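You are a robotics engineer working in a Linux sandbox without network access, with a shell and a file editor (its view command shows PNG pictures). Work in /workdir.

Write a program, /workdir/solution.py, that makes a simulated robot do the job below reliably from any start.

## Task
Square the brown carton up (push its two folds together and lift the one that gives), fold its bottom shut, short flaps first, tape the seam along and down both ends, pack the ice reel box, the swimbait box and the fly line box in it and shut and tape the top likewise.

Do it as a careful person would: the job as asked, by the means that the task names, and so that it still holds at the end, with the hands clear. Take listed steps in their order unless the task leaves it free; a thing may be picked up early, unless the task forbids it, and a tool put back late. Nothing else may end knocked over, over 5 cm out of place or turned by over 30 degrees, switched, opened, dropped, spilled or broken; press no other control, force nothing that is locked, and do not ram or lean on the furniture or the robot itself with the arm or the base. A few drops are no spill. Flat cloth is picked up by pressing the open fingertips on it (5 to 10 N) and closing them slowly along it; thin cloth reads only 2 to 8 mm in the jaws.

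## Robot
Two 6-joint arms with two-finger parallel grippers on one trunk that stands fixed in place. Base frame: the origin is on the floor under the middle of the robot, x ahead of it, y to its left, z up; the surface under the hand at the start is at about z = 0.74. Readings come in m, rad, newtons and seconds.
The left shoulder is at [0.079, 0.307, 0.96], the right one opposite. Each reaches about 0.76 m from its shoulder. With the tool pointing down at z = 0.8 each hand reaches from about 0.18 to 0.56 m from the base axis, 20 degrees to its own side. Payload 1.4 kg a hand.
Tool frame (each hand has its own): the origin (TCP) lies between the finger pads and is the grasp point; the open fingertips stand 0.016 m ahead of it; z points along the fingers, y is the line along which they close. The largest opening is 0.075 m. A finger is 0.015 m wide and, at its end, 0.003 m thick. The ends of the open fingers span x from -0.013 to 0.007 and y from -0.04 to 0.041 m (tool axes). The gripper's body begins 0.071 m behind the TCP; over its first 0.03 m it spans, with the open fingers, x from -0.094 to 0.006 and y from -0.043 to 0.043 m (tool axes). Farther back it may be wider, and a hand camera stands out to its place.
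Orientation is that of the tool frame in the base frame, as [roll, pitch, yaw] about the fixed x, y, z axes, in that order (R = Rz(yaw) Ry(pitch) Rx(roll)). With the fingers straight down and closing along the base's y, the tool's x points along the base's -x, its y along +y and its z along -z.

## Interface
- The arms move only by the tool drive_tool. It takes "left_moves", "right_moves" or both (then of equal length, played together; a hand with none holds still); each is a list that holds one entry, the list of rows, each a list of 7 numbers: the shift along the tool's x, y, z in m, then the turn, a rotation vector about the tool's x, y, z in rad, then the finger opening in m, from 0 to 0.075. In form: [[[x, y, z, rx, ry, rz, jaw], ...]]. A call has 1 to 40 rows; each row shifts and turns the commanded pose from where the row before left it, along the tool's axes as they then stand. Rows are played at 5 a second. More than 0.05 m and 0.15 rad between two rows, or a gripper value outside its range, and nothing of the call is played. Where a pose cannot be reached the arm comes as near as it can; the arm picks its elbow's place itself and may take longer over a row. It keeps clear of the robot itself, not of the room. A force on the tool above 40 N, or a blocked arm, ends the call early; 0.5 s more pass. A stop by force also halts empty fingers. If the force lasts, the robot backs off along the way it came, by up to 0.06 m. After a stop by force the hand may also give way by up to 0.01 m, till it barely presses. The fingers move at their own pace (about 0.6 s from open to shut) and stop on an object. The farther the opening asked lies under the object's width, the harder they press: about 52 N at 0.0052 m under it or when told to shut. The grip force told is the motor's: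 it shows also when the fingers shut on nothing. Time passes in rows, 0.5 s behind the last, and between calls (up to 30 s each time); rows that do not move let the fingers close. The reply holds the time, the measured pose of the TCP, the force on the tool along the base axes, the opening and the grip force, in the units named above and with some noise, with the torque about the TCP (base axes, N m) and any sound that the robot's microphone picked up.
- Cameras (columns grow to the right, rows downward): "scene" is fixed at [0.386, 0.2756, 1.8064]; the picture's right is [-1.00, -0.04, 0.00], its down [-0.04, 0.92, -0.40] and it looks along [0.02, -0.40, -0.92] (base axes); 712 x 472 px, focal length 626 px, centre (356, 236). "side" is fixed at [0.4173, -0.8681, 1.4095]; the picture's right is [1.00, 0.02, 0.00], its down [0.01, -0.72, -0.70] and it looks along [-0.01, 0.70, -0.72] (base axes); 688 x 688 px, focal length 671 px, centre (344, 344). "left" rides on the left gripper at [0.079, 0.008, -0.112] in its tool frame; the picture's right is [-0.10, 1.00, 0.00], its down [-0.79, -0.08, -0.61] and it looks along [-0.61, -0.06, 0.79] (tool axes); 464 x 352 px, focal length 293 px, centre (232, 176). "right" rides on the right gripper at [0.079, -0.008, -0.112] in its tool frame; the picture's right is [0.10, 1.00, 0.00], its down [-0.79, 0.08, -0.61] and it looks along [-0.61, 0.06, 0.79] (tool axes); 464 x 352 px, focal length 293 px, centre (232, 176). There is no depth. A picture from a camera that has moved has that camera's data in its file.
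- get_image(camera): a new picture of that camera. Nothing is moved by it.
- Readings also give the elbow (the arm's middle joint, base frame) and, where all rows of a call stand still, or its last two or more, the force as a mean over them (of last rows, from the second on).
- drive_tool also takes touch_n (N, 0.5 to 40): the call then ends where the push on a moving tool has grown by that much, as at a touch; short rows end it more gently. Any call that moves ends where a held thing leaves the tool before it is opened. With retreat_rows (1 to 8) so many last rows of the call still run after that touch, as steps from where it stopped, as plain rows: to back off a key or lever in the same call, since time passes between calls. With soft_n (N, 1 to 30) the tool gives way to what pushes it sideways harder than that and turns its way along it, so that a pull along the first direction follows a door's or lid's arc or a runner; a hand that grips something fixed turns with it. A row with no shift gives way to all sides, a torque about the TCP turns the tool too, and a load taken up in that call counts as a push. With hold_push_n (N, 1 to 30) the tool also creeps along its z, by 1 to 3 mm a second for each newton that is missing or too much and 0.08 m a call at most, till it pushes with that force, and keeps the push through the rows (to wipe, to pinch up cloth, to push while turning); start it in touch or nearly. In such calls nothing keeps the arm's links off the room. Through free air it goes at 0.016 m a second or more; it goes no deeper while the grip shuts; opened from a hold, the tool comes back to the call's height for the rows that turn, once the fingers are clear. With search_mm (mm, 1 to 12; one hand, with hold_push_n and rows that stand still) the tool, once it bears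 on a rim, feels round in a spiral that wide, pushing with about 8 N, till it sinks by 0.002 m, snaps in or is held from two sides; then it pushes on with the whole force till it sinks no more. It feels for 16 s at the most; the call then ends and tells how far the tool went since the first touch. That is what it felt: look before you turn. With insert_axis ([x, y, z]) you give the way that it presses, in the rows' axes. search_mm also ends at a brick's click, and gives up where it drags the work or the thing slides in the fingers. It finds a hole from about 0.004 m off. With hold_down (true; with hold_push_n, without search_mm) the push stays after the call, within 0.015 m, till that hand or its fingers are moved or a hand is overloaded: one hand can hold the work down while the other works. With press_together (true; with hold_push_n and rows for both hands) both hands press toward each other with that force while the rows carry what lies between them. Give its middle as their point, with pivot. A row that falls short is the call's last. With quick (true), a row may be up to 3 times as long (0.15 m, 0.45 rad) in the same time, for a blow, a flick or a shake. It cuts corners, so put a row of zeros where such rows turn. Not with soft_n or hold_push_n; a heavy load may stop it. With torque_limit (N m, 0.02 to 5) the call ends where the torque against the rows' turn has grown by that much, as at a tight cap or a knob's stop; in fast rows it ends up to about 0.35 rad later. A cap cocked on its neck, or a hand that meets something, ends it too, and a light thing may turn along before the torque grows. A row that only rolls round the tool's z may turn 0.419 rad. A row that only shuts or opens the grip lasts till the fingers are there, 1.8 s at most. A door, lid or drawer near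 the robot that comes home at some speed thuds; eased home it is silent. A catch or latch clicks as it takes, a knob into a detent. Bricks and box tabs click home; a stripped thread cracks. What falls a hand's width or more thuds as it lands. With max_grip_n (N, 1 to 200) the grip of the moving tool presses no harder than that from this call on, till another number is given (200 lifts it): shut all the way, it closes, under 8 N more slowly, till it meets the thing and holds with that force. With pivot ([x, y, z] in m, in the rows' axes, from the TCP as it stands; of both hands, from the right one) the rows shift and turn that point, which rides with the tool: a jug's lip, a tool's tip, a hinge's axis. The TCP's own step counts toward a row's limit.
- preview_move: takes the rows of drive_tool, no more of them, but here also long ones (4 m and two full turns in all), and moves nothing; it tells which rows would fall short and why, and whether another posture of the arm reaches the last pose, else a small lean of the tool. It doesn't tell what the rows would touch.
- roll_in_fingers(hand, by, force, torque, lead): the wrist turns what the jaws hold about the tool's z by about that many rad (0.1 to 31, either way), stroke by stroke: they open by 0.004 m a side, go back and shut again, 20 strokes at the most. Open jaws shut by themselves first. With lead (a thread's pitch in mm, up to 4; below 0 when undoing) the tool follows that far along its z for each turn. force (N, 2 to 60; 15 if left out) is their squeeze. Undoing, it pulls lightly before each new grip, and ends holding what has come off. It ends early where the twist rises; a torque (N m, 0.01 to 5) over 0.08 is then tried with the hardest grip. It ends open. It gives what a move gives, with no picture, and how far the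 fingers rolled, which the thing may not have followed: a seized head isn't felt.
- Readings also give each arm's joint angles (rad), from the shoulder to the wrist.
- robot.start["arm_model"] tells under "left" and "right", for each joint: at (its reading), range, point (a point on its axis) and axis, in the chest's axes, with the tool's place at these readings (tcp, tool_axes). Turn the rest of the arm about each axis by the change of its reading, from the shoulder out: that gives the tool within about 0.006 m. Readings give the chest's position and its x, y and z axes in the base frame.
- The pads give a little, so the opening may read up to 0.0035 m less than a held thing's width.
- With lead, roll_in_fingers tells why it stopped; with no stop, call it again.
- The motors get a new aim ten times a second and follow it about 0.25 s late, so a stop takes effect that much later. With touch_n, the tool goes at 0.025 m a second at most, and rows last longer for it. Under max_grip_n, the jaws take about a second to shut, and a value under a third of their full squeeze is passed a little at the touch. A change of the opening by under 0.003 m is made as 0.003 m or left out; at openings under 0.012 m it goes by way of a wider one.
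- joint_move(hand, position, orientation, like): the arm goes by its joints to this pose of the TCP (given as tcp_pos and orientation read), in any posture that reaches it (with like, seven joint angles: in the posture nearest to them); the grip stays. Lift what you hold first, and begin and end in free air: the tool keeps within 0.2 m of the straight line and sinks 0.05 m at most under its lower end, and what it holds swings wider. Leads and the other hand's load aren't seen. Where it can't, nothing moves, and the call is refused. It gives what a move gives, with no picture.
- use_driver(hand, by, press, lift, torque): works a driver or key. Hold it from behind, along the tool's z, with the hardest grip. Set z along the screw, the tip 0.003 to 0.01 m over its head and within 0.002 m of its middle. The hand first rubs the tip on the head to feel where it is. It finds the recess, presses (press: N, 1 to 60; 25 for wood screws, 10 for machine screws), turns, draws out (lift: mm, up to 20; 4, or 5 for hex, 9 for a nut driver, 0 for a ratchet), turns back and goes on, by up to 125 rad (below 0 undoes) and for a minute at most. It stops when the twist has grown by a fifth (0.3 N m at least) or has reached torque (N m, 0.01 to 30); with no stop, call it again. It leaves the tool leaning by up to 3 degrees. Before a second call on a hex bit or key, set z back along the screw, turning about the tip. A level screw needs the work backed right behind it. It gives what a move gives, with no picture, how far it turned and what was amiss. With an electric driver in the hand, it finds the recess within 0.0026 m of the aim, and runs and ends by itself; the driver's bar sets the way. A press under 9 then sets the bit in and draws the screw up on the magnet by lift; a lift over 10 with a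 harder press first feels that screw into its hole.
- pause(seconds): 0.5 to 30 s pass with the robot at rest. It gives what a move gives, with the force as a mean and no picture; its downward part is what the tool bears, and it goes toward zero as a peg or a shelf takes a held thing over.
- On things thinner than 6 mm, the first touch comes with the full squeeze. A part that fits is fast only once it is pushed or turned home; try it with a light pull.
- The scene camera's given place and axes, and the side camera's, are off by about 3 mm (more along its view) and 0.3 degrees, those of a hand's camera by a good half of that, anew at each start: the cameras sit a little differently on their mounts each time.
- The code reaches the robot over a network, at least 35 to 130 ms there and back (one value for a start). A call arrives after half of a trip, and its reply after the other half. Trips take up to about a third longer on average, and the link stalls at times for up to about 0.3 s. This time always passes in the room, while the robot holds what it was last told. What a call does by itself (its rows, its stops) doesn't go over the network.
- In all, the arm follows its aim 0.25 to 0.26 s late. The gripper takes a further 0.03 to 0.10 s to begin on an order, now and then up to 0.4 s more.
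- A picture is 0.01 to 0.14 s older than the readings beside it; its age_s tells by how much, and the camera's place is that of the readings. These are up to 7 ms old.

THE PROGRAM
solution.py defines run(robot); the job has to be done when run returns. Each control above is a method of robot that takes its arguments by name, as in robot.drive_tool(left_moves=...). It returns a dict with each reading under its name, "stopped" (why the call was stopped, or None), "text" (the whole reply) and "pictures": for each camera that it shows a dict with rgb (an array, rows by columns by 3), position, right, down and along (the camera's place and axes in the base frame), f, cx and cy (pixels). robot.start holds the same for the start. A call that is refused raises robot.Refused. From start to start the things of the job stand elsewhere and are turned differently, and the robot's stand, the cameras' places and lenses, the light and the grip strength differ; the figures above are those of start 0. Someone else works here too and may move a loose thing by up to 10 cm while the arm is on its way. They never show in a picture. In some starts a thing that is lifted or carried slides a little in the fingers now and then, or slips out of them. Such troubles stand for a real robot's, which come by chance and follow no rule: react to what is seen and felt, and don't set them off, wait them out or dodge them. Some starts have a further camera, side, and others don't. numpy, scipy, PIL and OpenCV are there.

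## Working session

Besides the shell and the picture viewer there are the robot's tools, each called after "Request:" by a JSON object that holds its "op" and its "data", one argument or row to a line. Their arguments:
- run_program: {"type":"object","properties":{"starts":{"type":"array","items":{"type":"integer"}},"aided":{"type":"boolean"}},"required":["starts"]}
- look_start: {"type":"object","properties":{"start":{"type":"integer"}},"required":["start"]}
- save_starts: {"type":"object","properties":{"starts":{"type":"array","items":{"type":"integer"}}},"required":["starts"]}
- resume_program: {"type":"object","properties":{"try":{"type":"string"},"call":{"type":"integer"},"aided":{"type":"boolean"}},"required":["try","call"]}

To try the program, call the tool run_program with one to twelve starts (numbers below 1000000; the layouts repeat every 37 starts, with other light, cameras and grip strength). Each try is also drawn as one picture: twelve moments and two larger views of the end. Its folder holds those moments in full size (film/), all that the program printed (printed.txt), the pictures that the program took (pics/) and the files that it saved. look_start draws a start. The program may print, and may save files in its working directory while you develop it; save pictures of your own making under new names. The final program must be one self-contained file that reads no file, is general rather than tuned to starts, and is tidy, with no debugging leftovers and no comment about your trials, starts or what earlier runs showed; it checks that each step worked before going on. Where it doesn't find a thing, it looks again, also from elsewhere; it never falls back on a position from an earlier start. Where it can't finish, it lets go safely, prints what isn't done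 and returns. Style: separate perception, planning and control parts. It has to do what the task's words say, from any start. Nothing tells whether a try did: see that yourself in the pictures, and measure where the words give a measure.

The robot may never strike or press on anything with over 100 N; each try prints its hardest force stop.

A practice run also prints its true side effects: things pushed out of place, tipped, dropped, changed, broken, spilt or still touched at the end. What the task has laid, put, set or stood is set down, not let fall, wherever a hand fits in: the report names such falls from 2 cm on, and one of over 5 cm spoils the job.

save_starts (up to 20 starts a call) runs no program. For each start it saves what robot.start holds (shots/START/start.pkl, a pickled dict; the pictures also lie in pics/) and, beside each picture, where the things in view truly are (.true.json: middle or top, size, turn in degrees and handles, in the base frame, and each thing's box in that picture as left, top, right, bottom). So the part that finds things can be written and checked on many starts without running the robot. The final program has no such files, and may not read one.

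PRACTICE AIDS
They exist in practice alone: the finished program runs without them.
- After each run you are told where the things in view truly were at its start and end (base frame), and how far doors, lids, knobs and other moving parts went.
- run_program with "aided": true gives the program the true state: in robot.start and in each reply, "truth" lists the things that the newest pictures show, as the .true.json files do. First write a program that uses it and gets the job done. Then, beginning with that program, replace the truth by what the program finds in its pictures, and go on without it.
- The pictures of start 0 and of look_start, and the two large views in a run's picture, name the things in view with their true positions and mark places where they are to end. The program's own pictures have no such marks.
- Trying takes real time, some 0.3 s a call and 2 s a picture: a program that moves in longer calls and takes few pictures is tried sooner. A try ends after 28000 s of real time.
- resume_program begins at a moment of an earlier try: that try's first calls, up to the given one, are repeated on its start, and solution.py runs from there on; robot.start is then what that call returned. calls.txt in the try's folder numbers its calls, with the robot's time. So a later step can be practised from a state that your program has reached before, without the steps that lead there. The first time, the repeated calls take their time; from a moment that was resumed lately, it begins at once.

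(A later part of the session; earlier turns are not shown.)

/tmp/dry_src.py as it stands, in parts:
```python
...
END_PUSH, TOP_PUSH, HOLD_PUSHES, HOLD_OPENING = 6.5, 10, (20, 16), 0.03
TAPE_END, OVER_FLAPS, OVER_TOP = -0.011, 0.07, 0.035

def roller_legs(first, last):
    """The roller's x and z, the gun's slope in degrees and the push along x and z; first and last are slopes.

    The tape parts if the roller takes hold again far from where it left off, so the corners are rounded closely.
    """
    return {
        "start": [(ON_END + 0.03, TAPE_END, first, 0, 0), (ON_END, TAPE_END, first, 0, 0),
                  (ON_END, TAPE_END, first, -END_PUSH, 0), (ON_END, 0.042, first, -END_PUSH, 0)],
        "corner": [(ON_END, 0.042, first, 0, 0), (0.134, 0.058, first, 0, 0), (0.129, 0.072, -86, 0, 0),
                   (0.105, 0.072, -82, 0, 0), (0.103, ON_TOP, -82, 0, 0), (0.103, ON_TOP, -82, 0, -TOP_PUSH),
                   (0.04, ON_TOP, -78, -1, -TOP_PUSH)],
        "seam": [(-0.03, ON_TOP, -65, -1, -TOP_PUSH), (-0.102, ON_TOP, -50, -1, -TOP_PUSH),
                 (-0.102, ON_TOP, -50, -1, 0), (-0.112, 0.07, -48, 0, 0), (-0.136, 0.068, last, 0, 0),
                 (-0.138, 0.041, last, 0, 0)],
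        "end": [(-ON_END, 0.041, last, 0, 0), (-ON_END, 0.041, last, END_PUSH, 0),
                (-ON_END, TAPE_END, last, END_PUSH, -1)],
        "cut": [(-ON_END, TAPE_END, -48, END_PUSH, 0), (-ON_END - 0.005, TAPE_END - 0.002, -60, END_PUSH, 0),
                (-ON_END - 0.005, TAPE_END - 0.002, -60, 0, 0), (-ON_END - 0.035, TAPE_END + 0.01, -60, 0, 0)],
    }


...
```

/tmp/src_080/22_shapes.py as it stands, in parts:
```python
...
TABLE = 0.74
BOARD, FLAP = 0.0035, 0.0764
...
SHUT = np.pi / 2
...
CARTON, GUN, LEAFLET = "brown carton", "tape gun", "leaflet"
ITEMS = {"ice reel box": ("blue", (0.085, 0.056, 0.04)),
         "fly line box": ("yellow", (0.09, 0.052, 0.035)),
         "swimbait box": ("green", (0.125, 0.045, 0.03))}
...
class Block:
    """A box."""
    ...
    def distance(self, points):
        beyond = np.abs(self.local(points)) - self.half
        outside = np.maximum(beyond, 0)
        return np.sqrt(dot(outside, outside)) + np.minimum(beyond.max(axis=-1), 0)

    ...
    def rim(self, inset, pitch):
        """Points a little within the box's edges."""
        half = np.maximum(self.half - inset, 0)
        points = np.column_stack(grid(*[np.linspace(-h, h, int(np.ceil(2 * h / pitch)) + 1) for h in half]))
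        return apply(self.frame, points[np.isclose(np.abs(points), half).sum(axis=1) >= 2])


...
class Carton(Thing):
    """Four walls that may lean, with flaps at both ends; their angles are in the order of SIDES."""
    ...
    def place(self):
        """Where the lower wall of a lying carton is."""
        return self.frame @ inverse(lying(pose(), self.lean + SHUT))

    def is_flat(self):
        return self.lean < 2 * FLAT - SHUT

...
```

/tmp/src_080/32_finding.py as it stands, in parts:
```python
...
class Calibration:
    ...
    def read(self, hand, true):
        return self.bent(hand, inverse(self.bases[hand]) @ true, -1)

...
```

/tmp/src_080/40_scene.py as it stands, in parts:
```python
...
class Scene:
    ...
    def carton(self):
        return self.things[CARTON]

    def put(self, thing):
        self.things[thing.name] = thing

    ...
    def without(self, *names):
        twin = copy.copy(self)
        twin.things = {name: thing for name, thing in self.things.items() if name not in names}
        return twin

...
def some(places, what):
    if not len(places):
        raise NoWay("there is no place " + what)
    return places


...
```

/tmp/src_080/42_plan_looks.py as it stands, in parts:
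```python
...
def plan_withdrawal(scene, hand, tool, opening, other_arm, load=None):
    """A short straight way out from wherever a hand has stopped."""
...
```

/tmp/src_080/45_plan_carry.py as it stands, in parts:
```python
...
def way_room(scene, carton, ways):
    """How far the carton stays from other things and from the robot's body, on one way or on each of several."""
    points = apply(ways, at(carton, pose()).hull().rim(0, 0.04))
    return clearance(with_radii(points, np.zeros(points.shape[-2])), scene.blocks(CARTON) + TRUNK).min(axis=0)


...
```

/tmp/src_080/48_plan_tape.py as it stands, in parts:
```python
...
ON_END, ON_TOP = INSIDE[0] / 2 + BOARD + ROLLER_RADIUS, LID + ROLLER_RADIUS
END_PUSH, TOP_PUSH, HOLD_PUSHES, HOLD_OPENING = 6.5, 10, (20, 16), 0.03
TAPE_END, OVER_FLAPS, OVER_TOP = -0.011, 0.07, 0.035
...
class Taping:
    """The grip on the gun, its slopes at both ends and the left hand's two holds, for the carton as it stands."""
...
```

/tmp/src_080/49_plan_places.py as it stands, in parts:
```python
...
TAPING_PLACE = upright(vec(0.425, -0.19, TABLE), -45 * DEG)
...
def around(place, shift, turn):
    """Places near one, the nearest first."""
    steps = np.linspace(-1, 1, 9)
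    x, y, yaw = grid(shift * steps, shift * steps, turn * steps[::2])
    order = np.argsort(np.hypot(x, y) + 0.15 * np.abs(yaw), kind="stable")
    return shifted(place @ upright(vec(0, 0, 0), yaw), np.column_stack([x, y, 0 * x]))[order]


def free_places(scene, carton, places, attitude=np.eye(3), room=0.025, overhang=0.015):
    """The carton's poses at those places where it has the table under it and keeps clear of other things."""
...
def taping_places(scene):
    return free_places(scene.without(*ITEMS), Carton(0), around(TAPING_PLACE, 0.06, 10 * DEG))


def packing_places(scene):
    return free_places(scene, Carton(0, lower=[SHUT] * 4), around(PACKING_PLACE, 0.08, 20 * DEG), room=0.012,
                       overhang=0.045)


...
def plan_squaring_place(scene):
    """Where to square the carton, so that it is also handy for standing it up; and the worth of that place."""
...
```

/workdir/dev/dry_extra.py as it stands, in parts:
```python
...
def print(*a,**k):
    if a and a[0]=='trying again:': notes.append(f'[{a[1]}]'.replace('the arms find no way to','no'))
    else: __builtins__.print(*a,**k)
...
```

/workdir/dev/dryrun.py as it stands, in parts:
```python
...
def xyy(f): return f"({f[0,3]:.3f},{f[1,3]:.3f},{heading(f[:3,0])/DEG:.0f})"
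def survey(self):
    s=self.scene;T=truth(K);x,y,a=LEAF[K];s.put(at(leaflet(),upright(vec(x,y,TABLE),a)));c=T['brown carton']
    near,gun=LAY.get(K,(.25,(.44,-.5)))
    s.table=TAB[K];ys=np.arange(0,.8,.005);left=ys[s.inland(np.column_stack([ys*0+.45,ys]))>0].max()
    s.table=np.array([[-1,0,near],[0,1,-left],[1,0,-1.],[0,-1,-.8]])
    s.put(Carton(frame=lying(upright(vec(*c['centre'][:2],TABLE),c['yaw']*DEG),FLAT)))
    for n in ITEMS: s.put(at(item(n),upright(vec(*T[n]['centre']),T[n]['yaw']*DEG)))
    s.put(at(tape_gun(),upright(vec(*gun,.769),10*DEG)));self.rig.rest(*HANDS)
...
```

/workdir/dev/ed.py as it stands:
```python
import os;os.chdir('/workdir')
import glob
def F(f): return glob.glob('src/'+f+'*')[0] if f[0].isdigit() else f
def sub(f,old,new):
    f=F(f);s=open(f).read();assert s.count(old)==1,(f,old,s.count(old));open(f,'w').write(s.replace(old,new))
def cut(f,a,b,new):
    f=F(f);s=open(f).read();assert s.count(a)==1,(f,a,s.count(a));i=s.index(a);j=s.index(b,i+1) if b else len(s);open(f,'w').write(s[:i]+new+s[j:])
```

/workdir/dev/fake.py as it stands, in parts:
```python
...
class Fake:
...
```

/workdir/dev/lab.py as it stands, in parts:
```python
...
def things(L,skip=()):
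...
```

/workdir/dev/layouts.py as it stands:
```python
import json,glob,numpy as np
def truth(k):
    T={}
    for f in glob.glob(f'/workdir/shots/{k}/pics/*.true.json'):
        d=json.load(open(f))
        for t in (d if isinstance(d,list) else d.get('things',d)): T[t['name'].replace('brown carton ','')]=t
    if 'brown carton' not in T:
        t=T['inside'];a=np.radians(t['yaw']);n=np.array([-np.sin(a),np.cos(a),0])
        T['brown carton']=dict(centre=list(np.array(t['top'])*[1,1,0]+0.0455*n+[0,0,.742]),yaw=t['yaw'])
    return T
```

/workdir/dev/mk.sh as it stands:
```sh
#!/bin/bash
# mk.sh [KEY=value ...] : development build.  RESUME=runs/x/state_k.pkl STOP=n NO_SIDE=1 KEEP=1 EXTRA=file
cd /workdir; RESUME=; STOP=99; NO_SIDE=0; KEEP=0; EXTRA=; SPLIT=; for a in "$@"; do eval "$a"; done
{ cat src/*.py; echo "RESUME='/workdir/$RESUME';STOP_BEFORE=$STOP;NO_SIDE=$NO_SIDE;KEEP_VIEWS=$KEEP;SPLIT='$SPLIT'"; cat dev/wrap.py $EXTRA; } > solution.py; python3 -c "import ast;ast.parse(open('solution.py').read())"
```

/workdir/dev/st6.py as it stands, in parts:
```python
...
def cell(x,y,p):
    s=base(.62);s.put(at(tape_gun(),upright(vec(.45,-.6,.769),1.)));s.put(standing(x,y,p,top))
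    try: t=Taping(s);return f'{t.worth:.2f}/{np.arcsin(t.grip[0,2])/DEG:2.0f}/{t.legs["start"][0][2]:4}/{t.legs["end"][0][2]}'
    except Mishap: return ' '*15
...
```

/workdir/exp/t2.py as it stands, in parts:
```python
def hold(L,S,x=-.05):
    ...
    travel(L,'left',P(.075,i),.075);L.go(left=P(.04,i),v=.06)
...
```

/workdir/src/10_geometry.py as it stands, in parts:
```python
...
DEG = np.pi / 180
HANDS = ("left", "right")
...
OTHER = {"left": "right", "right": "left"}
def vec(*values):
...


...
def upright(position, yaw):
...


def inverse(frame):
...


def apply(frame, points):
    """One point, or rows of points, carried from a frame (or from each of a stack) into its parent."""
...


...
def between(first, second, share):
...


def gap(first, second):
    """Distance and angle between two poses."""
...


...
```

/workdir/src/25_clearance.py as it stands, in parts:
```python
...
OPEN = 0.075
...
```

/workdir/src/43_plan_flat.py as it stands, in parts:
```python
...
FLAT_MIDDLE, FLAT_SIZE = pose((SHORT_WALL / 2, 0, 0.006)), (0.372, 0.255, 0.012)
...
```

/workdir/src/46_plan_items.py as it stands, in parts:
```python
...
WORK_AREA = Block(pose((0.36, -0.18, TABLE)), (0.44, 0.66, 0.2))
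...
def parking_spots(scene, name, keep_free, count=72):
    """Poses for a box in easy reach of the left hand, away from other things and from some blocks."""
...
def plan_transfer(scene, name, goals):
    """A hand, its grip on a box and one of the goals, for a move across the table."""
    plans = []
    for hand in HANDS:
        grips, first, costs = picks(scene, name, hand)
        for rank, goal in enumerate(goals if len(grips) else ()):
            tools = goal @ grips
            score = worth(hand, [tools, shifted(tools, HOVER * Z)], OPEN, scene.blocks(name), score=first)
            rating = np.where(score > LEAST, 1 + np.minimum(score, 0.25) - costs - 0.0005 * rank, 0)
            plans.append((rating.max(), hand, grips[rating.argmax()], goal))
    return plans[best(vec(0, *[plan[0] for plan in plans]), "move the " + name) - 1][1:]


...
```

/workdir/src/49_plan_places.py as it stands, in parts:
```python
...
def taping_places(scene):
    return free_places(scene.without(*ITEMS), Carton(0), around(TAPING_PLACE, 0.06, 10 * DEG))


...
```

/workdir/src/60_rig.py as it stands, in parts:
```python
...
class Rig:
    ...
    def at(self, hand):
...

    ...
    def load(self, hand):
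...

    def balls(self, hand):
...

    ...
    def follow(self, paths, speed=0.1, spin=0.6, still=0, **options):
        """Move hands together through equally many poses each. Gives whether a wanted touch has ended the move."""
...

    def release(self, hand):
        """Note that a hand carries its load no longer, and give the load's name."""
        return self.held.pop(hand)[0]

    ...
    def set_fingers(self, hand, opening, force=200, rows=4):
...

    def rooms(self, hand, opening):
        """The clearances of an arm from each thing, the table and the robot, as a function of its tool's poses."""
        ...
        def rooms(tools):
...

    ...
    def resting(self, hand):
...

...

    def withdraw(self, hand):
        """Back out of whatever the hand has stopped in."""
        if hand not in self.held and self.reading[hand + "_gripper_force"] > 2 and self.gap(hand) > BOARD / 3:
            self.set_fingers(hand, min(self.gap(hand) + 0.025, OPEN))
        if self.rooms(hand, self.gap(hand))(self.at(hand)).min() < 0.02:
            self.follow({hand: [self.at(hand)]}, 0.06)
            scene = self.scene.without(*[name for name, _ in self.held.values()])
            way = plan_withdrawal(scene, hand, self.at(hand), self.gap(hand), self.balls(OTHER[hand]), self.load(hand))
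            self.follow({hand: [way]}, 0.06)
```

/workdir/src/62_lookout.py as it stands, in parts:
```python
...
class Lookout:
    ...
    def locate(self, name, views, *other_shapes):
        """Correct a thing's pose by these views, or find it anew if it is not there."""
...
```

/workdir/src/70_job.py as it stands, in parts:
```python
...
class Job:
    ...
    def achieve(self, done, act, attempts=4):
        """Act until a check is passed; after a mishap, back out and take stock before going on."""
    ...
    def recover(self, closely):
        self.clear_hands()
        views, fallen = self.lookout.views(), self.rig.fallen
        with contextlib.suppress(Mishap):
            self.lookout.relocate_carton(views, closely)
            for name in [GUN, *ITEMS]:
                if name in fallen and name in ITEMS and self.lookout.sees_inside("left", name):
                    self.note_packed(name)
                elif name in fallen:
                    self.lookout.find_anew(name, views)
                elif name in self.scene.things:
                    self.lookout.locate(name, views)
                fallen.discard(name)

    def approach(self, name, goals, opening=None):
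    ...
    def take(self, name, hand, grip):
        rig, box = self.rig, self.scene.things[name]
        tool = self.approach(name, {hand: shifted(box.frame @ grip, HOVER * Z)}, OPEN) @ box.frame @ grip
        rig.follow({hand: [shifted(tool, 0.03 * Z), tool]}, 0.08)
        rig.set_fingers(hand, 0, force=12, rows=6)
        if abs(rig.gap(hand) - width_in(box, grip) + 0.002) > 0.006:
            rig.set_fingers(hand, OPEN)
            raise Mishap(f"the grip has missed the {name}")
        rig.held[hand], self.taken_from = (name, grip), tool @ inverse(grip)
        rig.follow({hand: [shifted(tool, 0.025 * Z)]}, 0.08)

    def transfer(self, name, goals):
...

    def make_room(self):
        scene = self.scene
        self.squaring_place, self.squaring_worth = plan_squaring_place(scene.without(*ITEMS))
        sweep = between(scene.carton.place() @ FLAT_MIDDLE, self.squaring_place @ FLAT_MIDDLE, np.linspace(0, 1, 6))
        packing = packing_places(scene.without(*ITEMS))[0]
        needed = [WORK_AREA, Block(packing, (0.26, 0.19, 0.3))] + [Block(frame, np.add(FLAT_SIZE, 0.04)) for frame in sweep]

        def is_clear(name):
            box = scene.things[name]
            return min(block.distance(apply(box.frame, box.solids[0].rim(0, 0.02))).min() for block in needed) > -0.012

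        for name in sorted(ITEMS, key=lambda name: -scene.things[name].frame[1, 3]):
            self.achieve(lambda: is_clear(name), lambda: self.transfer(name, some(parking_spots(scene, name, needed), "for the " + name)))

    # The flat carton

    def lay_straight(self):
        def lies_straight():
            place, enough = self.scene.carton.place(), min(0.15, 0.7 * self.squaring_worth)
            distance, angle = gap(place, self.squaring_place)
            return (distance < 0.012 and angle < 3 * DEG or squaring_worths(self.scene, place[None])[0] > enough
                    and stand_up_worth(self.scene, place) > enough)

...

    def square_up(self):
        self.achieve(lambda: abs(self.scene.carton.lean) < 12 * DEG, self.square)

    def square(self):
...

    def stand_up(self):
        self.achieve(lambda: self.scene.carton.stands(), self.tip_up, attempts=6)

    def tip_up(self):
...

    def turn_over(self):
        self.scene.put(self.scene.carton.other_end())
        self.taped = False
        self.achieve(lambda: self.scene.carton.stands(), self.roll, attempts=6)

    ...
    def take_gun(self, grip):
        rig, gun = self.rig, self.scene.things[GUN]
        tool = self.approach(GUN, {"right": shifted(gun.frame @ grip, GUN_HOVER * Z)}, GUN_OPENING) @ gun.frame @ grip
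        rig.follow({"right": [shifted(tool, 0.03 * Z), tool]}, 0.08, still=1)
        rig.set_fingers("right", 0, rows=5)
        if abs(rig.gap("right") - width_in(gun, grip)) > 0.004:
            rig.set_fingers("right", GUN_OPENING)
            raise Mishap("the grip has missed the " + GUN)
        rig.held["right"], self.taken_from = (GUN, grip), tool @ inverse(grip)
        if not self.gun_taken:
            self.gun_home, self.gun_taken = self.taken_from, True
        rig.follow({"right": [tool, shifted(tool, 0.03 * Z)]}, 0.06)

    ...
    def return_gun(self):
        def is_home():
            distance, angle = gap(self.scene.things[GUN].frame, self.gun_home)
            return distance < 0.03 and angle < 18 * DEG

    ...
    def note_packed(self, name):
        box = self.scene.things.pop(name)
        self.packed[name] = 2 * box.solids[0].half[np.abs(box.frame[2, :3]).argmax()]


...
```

```bash
cd /workdir; cat > /tmp/e2.py <<'E'
exec(open('/workdir/dev/ed.py').read())
# tape ends
sub('48','TAPE_END, OVER_FLAPS, OVER_TOP = -0.011, 0.07, 0.035','TAPE_BEGIN, TAPE_END, OVER_FLAPS, OVER_TOP = 0.0, 0.007, 0.07, 0.035')
sub('48','''(ON_END + 0.03, TAPE_END, first, 0, 0), (ON_END, TAPE_END, first, 0, 0),
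                  (ON_END, TAPE_END, first, -END_PUSH, 0)''','''(ON_END + 0.03, TAPE_BEGIN, first, 0, 0), (ON_END, TAPE_BEGIN, first, 0, 0),
                  (ON_END, TAPE_BEGIN, first, -END_PUSH, 0)''')
# ease both hands first
cut('60','    def withdraw(',None,'''    def withdraw(self):
        """Stop pressing with both hands at once, and back each out of whatever it has stopped in."""
        self.follow({hand: [self.at(hand)] for hand in HANDS}, 0.06)
        scene = self.scene.without(*[name for name, _ in self.held.values()])
        for hand in HANDS:
            if hand not in self.held and self.reading[hand + "_gripper_force"] > 2 and self.gap(hand) > BOARD / 3:
                self.set_fingers(hand, min(self.gap(hand) + 0.025, OPEN))
        for hand in sorted(HANDS, key=lambda hand: hand not in self.held):
            if self.rooms(hand, self.gap(hand))(self.at(hand)).min() < 0.02:
                way = plan_withdrawal(scene, hand, self.at(hand), self.gap(hand), self.balls(OTHER[hand]), self.load(hand))
                self.follow({hand: [way]}, 0.06)


''')
sub('70','''                for hand in HANDS:
                    rig.withdraw(hand)
''','''                rig.withdraw()
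''')
# fallen stays noted till the thing is taken up again
sub('70','''                    self.lookout.locate(name, views)
                fallen.discard(name)
''','''                    self.lookout.locate(name, views)
''')
sub('70','''        rig.held[hand], self.taken_from = (name, grip), tool @ inverse(grip)
''','''        self.taken_from = rig.hold(hand, name, grip, tool)
''')
sub('70','''        rig.held["right"], self.taken_from = (GUN, grip), tool @ inverse(grip)
''','''        self.taken_from = rig.hold("right", GUN, grip, tool)
''')
sub('60','''    def release(self, hand):''','''    def hold(self, hand, name, grip, tool):
        """Note that a hand has taken a thing with its tool at a pose, and give the pose at which the thing lay."""
        self.held[hand] = name, grip
        self.fallen.discard(name)
        return tool @ inverse(grip)

    def release(self, hand):''')
sub('70','''        box = self.scene.things.pop(name)
''','''        box = self.scene.things.pop(name)
        self.rig.fallen.discard(name)
''')
sub('70','return distance < 0.03 and angle < 18 * DEG','return distance < 0.03 and angle < 18 * DEG and GUN not in self.rig.fallen')
cut('70','    def make_room(','    # The flat carton','''    def make_room(self):
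        self.squaring_place, self.squaring_worth = plan_squaring_place(self.scene.without(*ITEMS))
        self.clear_way(0.012)

    def clear_way(self, leeway=0.025):
        """Set aside any box that lies where the carton is to go; someone may have moved one there."""
        scene, views = self.scene, self.lookout.views()
        for name in [GUN, *ITEMS]:
            self.lookout.locate(name, views)
        needed = [WORK_AREA, Block(packing_places(scene.without(*ITEMS))[0], (0.26, 0.19, 0.3))]
        if scene.carton.is_flat():
            sweep = between(scene.carton.place() @ FLAT_MIDDLE, self.squaring_place @ FLAT_MIDDLE, np.linspace(0, 1, 6))
            needed += [Block(frame, np.add(FLAT_SIZE, 0.04)) for frame in sweep]

        def is_clear(name):
            box = scene.things[name]
            return min(block.distance(apply(box.frame, box.solids[0].rim(0, 0.02))).min() for block in needed) > -leeway

        for name in sorted(ITEMS, key=lambda name: -scene.things[name].frame[1, 3]):
            self.achieve(lambda: is_clear(name), lambda: self.transfer(name, some(parking_spots(scene, name, needed), "for the " + name)))

''')
sub('70','''    def square_up(self):
''','''    def square_up(self):
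        self.clear_way()
''')
sub('70','''    def stand_up(self):
''','''    def stand_up(self):
        self.clear_way()
''')
sub('70','''    def turn_over(self):
''','''    def turn_over(self):
        self.clear_way()
''')
E
python3 /tmp/e2.py; cat dev/dryrun.py
```

```text
"""dryrun.py K.. : plan the whole job with perfect perception and a perfect robot"""
import sys,glob,time,pickle,traceback,io,os
sys.path[:0]=['/workdir/dev']
from fake import Fake
from layouts import truth
src=''.join(open(f).read() for f in sorted(glob.glob('/workdir/src/*.py')));open('/tmp/dry_src.py','w').write(src)
exec(compile(src,'/tmp/dry_src.py','exec'))
np.set_printoptions(precision=3,suppress=True,linewidth=200)
LEAF=pickle.load(open('/workdir/dev/leaf.pkl','rb'));LAY=pickle.load(open('/workdir/dev/lay.pkl','rb')) if os.path.exists('/workdir/dev/lay.pkl') else {}
TAB=pickle.load(open("/workdir/dev/table.pkl","rb"))
def xyy(f): return f"({f[0,3]:.3f},{f[1,3]:.3f},{heading(f[:3,0])/DEG:.0f})"
def survey(self):
    s=self.scene;T=truth(K);x,y,a=LEAF[K];s.put(at(leaflet(),upright(vec(x,y,TABLE),a)));c=T['brown carton']
    near,gun=LAY.get(K,(.25,(.44,-.5)))
    s.table=TAB[K];ys=np.arange(0,.8,.005);left=ys[s.inland(np.column_stack([ys*0+.45,ys]))>0].max()
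    s.table=np.array([[-1,0,near],[0,1,-left],[1,0,-1.],[0,-1,-.8]])
    s.put(Carton(frame=lying(upright(vec(*c['centre'][:2],TABLE),c['yaw']*DEG),FLAT)))
    for n in ITEMS: s.put(at(item(n),upright(vec(*T[n]['centre']),T[n]['yaw']*DEG)))
    s.put(at(tape_gun(),upright(vec(*gun,.769),10*DEG)));self.rig.rest(*HANDS)
Lookout.survey=survey;Lookout.locate=lambda s,name,views,*a:s.scene.things[name];Lookout.glance=lambda *a:True;Lookout.inspect_flaps=lambda s,h,f=(),a=0:s.scene.put(s.scene.carton.folded(f,a));Rig.view=lambda *a:None
Rig.gap=lambda s,h: s.fake_gap[h] if s.openings[h]==0 and h in s.fake_gap else s.openings[h]
Rig.fake_gap={}
exec(open('/workdir/dev/dry_extra.py').read())
for K in map(int,sys.argv[1:]) if len(sys.argv)>1 else range(37):
    robot=Fake(K);job=Job(robot);o=f'{K:2}';t=time.time();notes=[]
    for i,(name,step) in enumerate(job.steps()):
        try: job.do(step)
        except Exception as e:
            o+=f' FAIL {name}: {e}'
            if not isinstance(e,Mishap):traceback.print_exc()
            break
    print(o,*notes,f"| {robot.r['clock']:.0f}s {robot.n} calls, cpu {time.time()-t:.0f}s",flush=True)
```

```bash
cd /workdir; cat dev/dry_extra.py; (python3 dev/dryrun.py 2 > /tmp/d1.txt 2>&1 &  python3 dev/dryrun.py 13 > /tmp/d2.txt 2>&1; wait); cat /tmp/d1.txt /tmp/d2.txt
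```

```text
def wrapped(cls,name,before=None,after=None):
    old=getattr(cls,name) if cls else globals()[name]
    def f(*a,**k):
        if before:before(*a,**k)
        r=old(*a,**k)
        if after:after(r,*a,**k)
        return r
    setattr(cls,name,f) if cls else globals().__setitem__(name,f)
def top(*names): return sys._getframe(3).f_code.co_name in names
def inspect_flaps(s,h,f,a=None):
    if a is not None: s.scene.put(s.scene.carton.folded(f,a))
    frame = s.scene.carton.rightward().frame
    points = apply(frame, np.column_stack(grid((-0.11, 0, 0.11), (-0.07, 0.07), [LID])))
    for eye in (h,OTHER[h]):
        if eye not in s.rig.held: s.look(eye, points, facing=unit(Z - 0.7 * SIDE[eye] * frame[:3, 0]), distance=0.27)
Lookout.inspect_flaps=inspect_flaps
Lookout.read_flaps=lambda s,v,f,*a:SHUT
Lookout.sees_inside=lambda *a:True
Lookout.inspect_load=lambda s,h,**k:s.rig.held[h][1]
Lookout.inspect_tape=lambda s:True
Lookout.views=lambda s,*a:[]
class Heard(list):
    def clear(s): s[:]=['rip']
wrapped(Rig,'__init__',None,lambda r,s,*a:setattr(s,'heard',Heard()))
wrapped(Job,'take',lambda s,name,hand,grip:Rig.fake_gap.update({hand:width_in(s.scene.things[name],grip)-.002}))
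wrapped(Rig,'release',None,lambda r,s,hand:None)
wrapped(Rig,'set_fingers',None,lambda r,s,hand,o,*a,**k:o>0.01 and Rig.fake_gap.pop(hand,0))
wrapped(Job,'transfer',lambda s,name,goals:notes.append('T'+name[0]))
wrapped(Job,'clasp',lambda s,c,*a:Rig.fake_gap.update({c.hand:.003}),lambda r,s,c,*a:Rig.fake_gap.pop(c.hand,0))
wrapped(None,'plan_fold',None,lambda r,*a:notes.append(f"f{100*r.strokes[0].worth:.0f}"))
wrapped(Job,'pull',lambda s,name:notes.append('pull'))
wrapped(Job,'slide',lambda s,g:notes.append('S'))
wrapped(Job,'square',lambda s:notes.append('sq'))
wrapped(Job,'pinch_carry',lambda s,h,*a:notes.append('p'+h[0]))
def print(*a,**k):
    if a and a[0]=='trying again:': notes.append(f'[{a[1]}]'.replace('the arms find no way to','no'))
    else: __builtins__.print(*a,**k)
wrapped(Job,'take_gun',lambda s,grip:(Rig.fake_gap.update({'right':.022}),notes.append('G')))
wrapped(None,'plan_packing',None,lambda r,*a:top("put_in") and notes.append(f"P{r[1][0]}{100*r[0]:.0f}"))
wrapped(None,'plan_squeeze',None,lambda r,*a:notes.append(f'r{100*r[0]:.0f}'))
wrapped(Job,'tape',lambda s:notes.append('tape'))
 2 Ti Tf Ts S sq pr f35 f29 f22 f12 tape G G S r24 r23 pl Pl13 Pl20 Pl14 Pl21 Pl20 Pl20 pl f39 f33 f22 f12 tape G | 760s 272 calls, cpu 79s
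Traceback (most recent call last):
  File "/tmp/dry_src.py", line 2526, in achieve
    act()
    ~~~^^
  File "<string>", line 5, in f
  File "/tmp/dry_src.py", line 2865, in tape
    rig, taping = self.rig, Taping(self.scene)
                            ~~~~~~^^^^^^^^^^^^
  File "/tmp/dry_src.py", line 2007, in __init__
    self.worth, self.grip, start, end = plans[best(vec(*[plan[0] for plan in plans]), "tape the seam")]
                                              ~~~~^^^^^^^^^^^^^^^^^^^^^^^^^^^^^^^^^^^^^^^^^^^^^^^^^^^^
  File "/tmp/dry_src.py", line 1146, in best
    raise NoWay("the arms find no way to " + what)
NoWay: the arms find no way to tape the seam

During handling of the above exception, another exception occurred:

Traceback (most recent call last):
  File "/workdir/dev/dryrun.py", line 27, in <module>
    try: job.do(step)
         ~~~~~~^^^^^^
  File "/tmp/dry_src.py", line 2536, in do
    step()
    ~~~~^^
  File "/tmp/dry_src.py", line 2860, in seal
    self.achieve(lambda: self.taped, self.tape, attempts=5)
    ~~~~~~~~~~~~^^^^^^^^^^^^^^^^^^^^^^^^^^^^^^^^^^^^^^^^^^^
  File "/tmp/dry_src.py", line 2530, in achieve
    self.recover(closely=attempt > 0 or not isinstance(mishap, Moved))
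    ~~~~~~~~~~~~^^^^^^^^^^^^^^^^^^^^^^^^^^^^^^^^^^^^^^^^^^^^^^^^^^^^^^
  File "/tmp/dry_src.py", line 2555, in recover
    self.lookout.relocate_carton(views, closely)
    ~~~~~~~~~~~~~~~~~~~~~~~~~~~~^^^^^^^^^^^^^^^^
  File "/tmp/dry_src.py", line 2460, in relocate_carton
    self.inspect_flaps("right")
    ~~~~~~~~~~~~~~~~~~^^^^^^^^^
TypeError: inspect_flaps() missing 1 required positional argument: 'f'
13 FAIL taping the top: inspect_flaps() missing 1 required positional argument: 'f' Ts Ti S sq pr f35 f31 f22 f12 tape G G S r24 r23 pl Pl13 Pl19 Pl14 Pl22 Pl21 Pl21 pl f39 f36 f22 f12 tape [no tape the seam] | 676s 239 calls, cpu 87s
```

```bash
cd /workdir; sed -i 's/def inspect_flaps(s,h,f,a=None):/def inspect_flaps(s,h,f=(),a=0):/' dev/dry_extra.py; cat > dev/scenes.py <<'E'
"""library: scene_of(K) = the true scene of a layout, with the program's source loaded"""
import sys;_a=sys.argv;sys.argv=['x']
_s=open('/workdir/dev/dryrun.py').read();exec(_s[:_s.index("exec(open('/workdir/dev/dry_extra")]);sys.argv=_a
def scene_of(k):
    global K;K=k;job=Job(Fake(k));job.rig.rest=lambda *a:None;survey(job.lookout);return job.scene
E
cat > /tmp/t3.py <<'E'
exec(open('/workdir/dev/scenes.py').read())
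for k in map(int,sys.argv[1:]):
    s=scene_of(k).without(*ITEMS);o=f'{k} {xyy(taping_places(s)[0])}'
    for lower in (0,SHUT):
        c=Carton(0,upper=[SHUT,SHUT,.8,.8],lower=[lower]*4);s.put(at(c,c.resting(taping_places(s)[0])))
        for TAPE_BEGIN,TAPE_END in((-.011,-.011),(0,.007)):
            try: t=Taping(s);o+=f' {t.worth:.2f}'
            except Mishap:o+=' no'
        o+=' |'
    print(o,flush=True)
E
(python3 /tmp/t3.py $(seq 0 18) > /tmp/d1.txt & python3 /tmp/t3.py $(seq 19 36) > /tmp/d2.txt; wait); cat /tmp/d1.txt /tmp/d2.txt
```

```text
0 (0.425,-0.190,-45) 0.24 0.24 | 0.26 0.24 |
1 (0.425,-0.190,-45) 0.24 0.24 | 0.26 0.24 |
2 (0.410,-0.190,-45) 0.21 0.30 | 0.21 0.22 |
3 (0.425,-0.190,-45) 0.24 0.24 | 0.26 0.24 |
4 (0.425,-0.190,-45) 0.24 0.24 | 0.26 0.24 |
5 (0.425,-0.160,-45) 0.28 0.28 | 0.26 0.27 |
6 (0.425,-0.190,-45) 0.24 0.24 | 0.26 0.24 |
7 (0.425,-0.190,-50) 0.18 0.18 | 0.24 0.23 |
8 (0.425,-0.190,-45) 0.24 0.24 | 0.26 0.24 |
9 (0.425,-0.190,-45) 0.24 0.24 | 0.26 0.24 |
10 (0.425,-0.190,-45) 0.24 0.24 | 0.26 0.24 |
11 (0.425,-0.190,-45) 0.24 0.24 | 0.26 0.24 |
12 (0.425,-0.190,-45) 0.24 0.24 | 0.26 0.24 |
13 (0.380,-0.190,-45) 0.11 0.11 | no no |
14 (0.425,-0.190,-45) 0.24 0.24 | 0.26 0.24 |
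15 (0.425,-0.190,-45) 0.24 0.24 | 0.26 0.24 |
16 (0.425,-0.190,-45) 0.24 0.24 | 0.26 0.24 |
17 (0.425,-0.190,-45) 0.24 0.24 | 0.26 0.24 |
18 (0.425,-0.190,-45) 0.24 0.24 | 0.26 0.24 |
19 (0.425,-0.190,-45) 0.24 0.24 | 0.26 0.24 |
20 (0.440,-0.175,-45) 0.28 0.28 | 0.28 0.28 |
21 (0.425,-0.190,-45) 0.24 0.24 | 0.26 0.24 |
22 (0.425,-0.190,-45) 0.24 0.24 | 0.26 0.24 |
23 (0.425,-0.190,-45) 0.24 0.24 | 0.26 0.24 |
24 (0.425,-0.190,-45) 0.24 0.24 | 0.26 0.24 |
25 (0.425,-0.190,-45) 0.24 0.24 | 0.26 0.24 |
26 (0.425,-0.190,-45) 0.24 0.24 | 0.26 0.24 |
27 (0.425,-0.190,-50) 0.18 0.18 | 0.24 0.23 |
28 (0.440,-0.175,-45) 0.28 0.28 | 0.28 0.28 |
29 (0.425,-0.190,-45) 0.24 0.24 | 0.26 0.24 |
30 (0.425,-0.190,-45) 0.24 0.24 | 0.26 0.24 |
31 (0.380,-0.190,-45) 0.11 0.11 | no no |
32 (0.425,-0.190,-45) 0.24 0.24 | 0.26 0.24 |
33 (0.425,-0.190,-45) 0.24 0.24 | 0.26 0.24 |
34 (0.425,-0.190,-45) 0.24 0.24 | 0.26 0.24 |
35 (0.425,-0.190,-45) 0.24 0.24 | 0.26 0.24 |
36 (0.425,-0.190,-45) 0.24 0.24 | 0.26 0.24 |
```

```bash
cd /workdir; cat > /tmp/t4.py <<'E'
exec(open('/workdir/dev/scenes.py').read())
k=int(sys.argv[1]);s=scene_of(k).without(*ITEMS);print(k,xyy(s.things[LEAFLET].frame),xyy(s.things[GUN].frame),s.table[0])
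t0=time.time();n=0
for yaw in (-35,-45,-55):
  for y in (-.13,-.16,-.19,-.22):
    o=f'{yaw} {y:5}:'
    for x in (.365,.38,.395,.41,.425):
        try: p=free_places(s,Carton(0),upright(vec(x,y,TABLE),yaw*DEG)[None],room=.01)[0]
        except Mishap: o+='     -    ';continue
        r=way_room(s,Carton(0),p[None]);o+=f' {100*r:2.0f}:'
        for lower in (0,SHUT):
            c=Carton(0,upper=[SHUT,SHUT,.8,.8],lower=[lower]*4);s.put(at(c,c.resting(p)));n+=1
            try: t=Taping(s);o+=f'{100*t.worth:2.0f} '
            except Mishap:o+='no '
    print(o,flush=True)
print((time.time()-t0)/n)
E
(python3 /tmp/t4.py 13 > /tmp/d1.txt & python3 /tmp/t4.py 31 > /tmp/d2.txt; wait); cat /tmp/d1.txt /tmp/d2.txt
```

```text
13 (0.554,-0.110,-1) (0.362,-0.549,10) [-1.    0.    0.15]
-35 -0.13:  4:no no   2:13 no      -         -         -    
-35 -0.16:  4:no no   2:16 10      -         -         -    
-35 -0.19:  4:no no   2:19 12      -         -         -    
-35 -0.22:  4:13 no   2:23  4      -         -         -    
-45 -0.13:  4:no no   3:no no   1:17 12      -         -    
-45 -0.16:  4:no no   3:no no   1:21  6      -         -    
-45 -0.19:  4:20 no   3:11 no   1:13 12      -         -    
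-45 -0.22:  4:17 no   2:25  5   1:16 11      -         -    
-55 -0.13:  5:no no   3: 7  7   2:16  5      -         -    
-55 -0.16:  5: 5  4   3:21 16   2:22 14      -         -    
-55 -0.19:  5: 5  4   3:19 19   2:16 19      -         -    
-55 -0.22:  5:14  5   3:16 20   2:17 18      -         -    
0.2105216458439827
31 (0.563,-0.155,-7) (0.364,-0.596,10) [-1.    0.    0.15]
-35 -0.13:  5:no no   4:13 no   2:11 no      -         -    
-35 -0.16:  5:no no   3:16 10   2:24 no      -         -    
-35 -0.19:  4:no no   3:19  6   1:23 no      -         -    
-35 -0.22:  4:13 no   3:23 no   1:28 no      -         -    
-45 -0.13:  5:no no   4:no no   2:17 12      -         -    
-45 -0.16:  5:no no   3:no no   2:21  6      -         -    
-45 -0.19:  4:20 no   3:11 no   1:13 12      -         -    
-45 -0.22:  4:17 no   2:25  5   1:16  9      -         -    
-55 -0.13:  5:no no   4: 7  7   2:16  5      -         -    
-55 -0.16:  5: 5  4   4:21 16   2:22 14      -         -    
-55 -0.19:  5: 5  4   3:19 19   2:16 19      -         -    
-55 -0.22:  4:14  5   3:16 20   1:17 18      -         -    
0.196757478846444
```

```bash
cd /workdir; cat > /tmp/e3.py <<'E'
exec(open('/workdir/dev/ed.py').read())
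sub('49','''    return free_places(scene.without(*ITEMS), Carton(0), around(TAPING_PLACE, 0.06, 10 * DEG))''',
'''    """The nearer to the robot the carton has to stand, the more it is turned for the right arm's sake."""
    places = around(TAPING_PLACE, 0.06, 10 * DEG)
    nearer = np.maximum(TAPING_PLACE[0, 3] - places[:, 0, 3], 0)
    return free_places(scene.without(*ITEMS), Carton(0), places @ upright(vec(0, 0, 0), -4 * nearer))''')
E
python3 /tmp/e3.py; python3 /tmp/t3.py 2 7 13 31; (python3 dev/dryrun.py 31 7 > /tmp/d1.txt 2>&1 &  python3 dev/dryrun.py 13 20 > /tmp/d2.txt 2>&1; wait); cat /tmp/d1.txt /tmp/d2.txt
```

```text
2 (0.410,-0.190,-48) 0.21 0.21 | 0.23 0.25 |
7 (0.425,-0.190,-50) 0.18 0.18 | 0.24 0.23 |
13 (0.380,-0.190,-55) 0.15 0.15 | 0.06 0.19 |
31 (0.380,-0.190,-55) 0.15 0.15 | 0.06 0.19 |
31 Tf Ti Ts S sq pr f38 f40 f22 f11 tape G G S r24 r23 pl Pl15 Pl16 Pl17 Pl18 Pl21 Pl22 pl f41 f40 f22 f12 tape G | 760s 273 calls, cpu 76s
 7 Ti Ts Tf S sq pr f35 f34 f22 f9 tape G S r24 r23 pr Pl16 Pl19 Pl17 Pl18 Pl21 Pl22 pr f41 f38 f22 f12 tape G | 754s 263 calls, cpu 67s
13 Ts Ti S sq pr f38 f40 f22 f11 tape G G S r24 r23 pl Pl13 Pl19 Pl14 Pl22 Pl21 Pl21 pl f41 f40 f22 f12 tape G | 733s 265 calls, cpu 86s
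20 Ts S sq pr f35 f29 f22 f6 tape G G S r24 r23 pl Pl16 Pl17 Pl15 Pl16 Pl21 Pl22 pl f39 f29 f22 f12 tape G G | 767s 263 calls, cpu 65s
```

```bash
cd /workdir; dev/mk.sh; rm -rf /tmp/src_081; cp -r src /tmp/src_081; sed -i "s#/tmp/dry_src.py'#/tmp/dry_src_'+str(os.getpid())+'.py'#g" dev/dryrun.py; grep -n "dry_src" dev/dryrun.py | cut -c1-200; (nohup nice -n 19 python3 dev/dryrun.py > /tmp/dry_all.txt 2>&1 &)
```

```text
6:src=''.join(open(f).read() for f in sorted(glob.glob('/workdir/src/*.py')));open('/tmp/dry_src_'+str(os.getpid())+'.py','w').write(src)
7:exec(compile(src,'/tmp/dry_src_'+str(os.getpid())+'.py','exec'))
```

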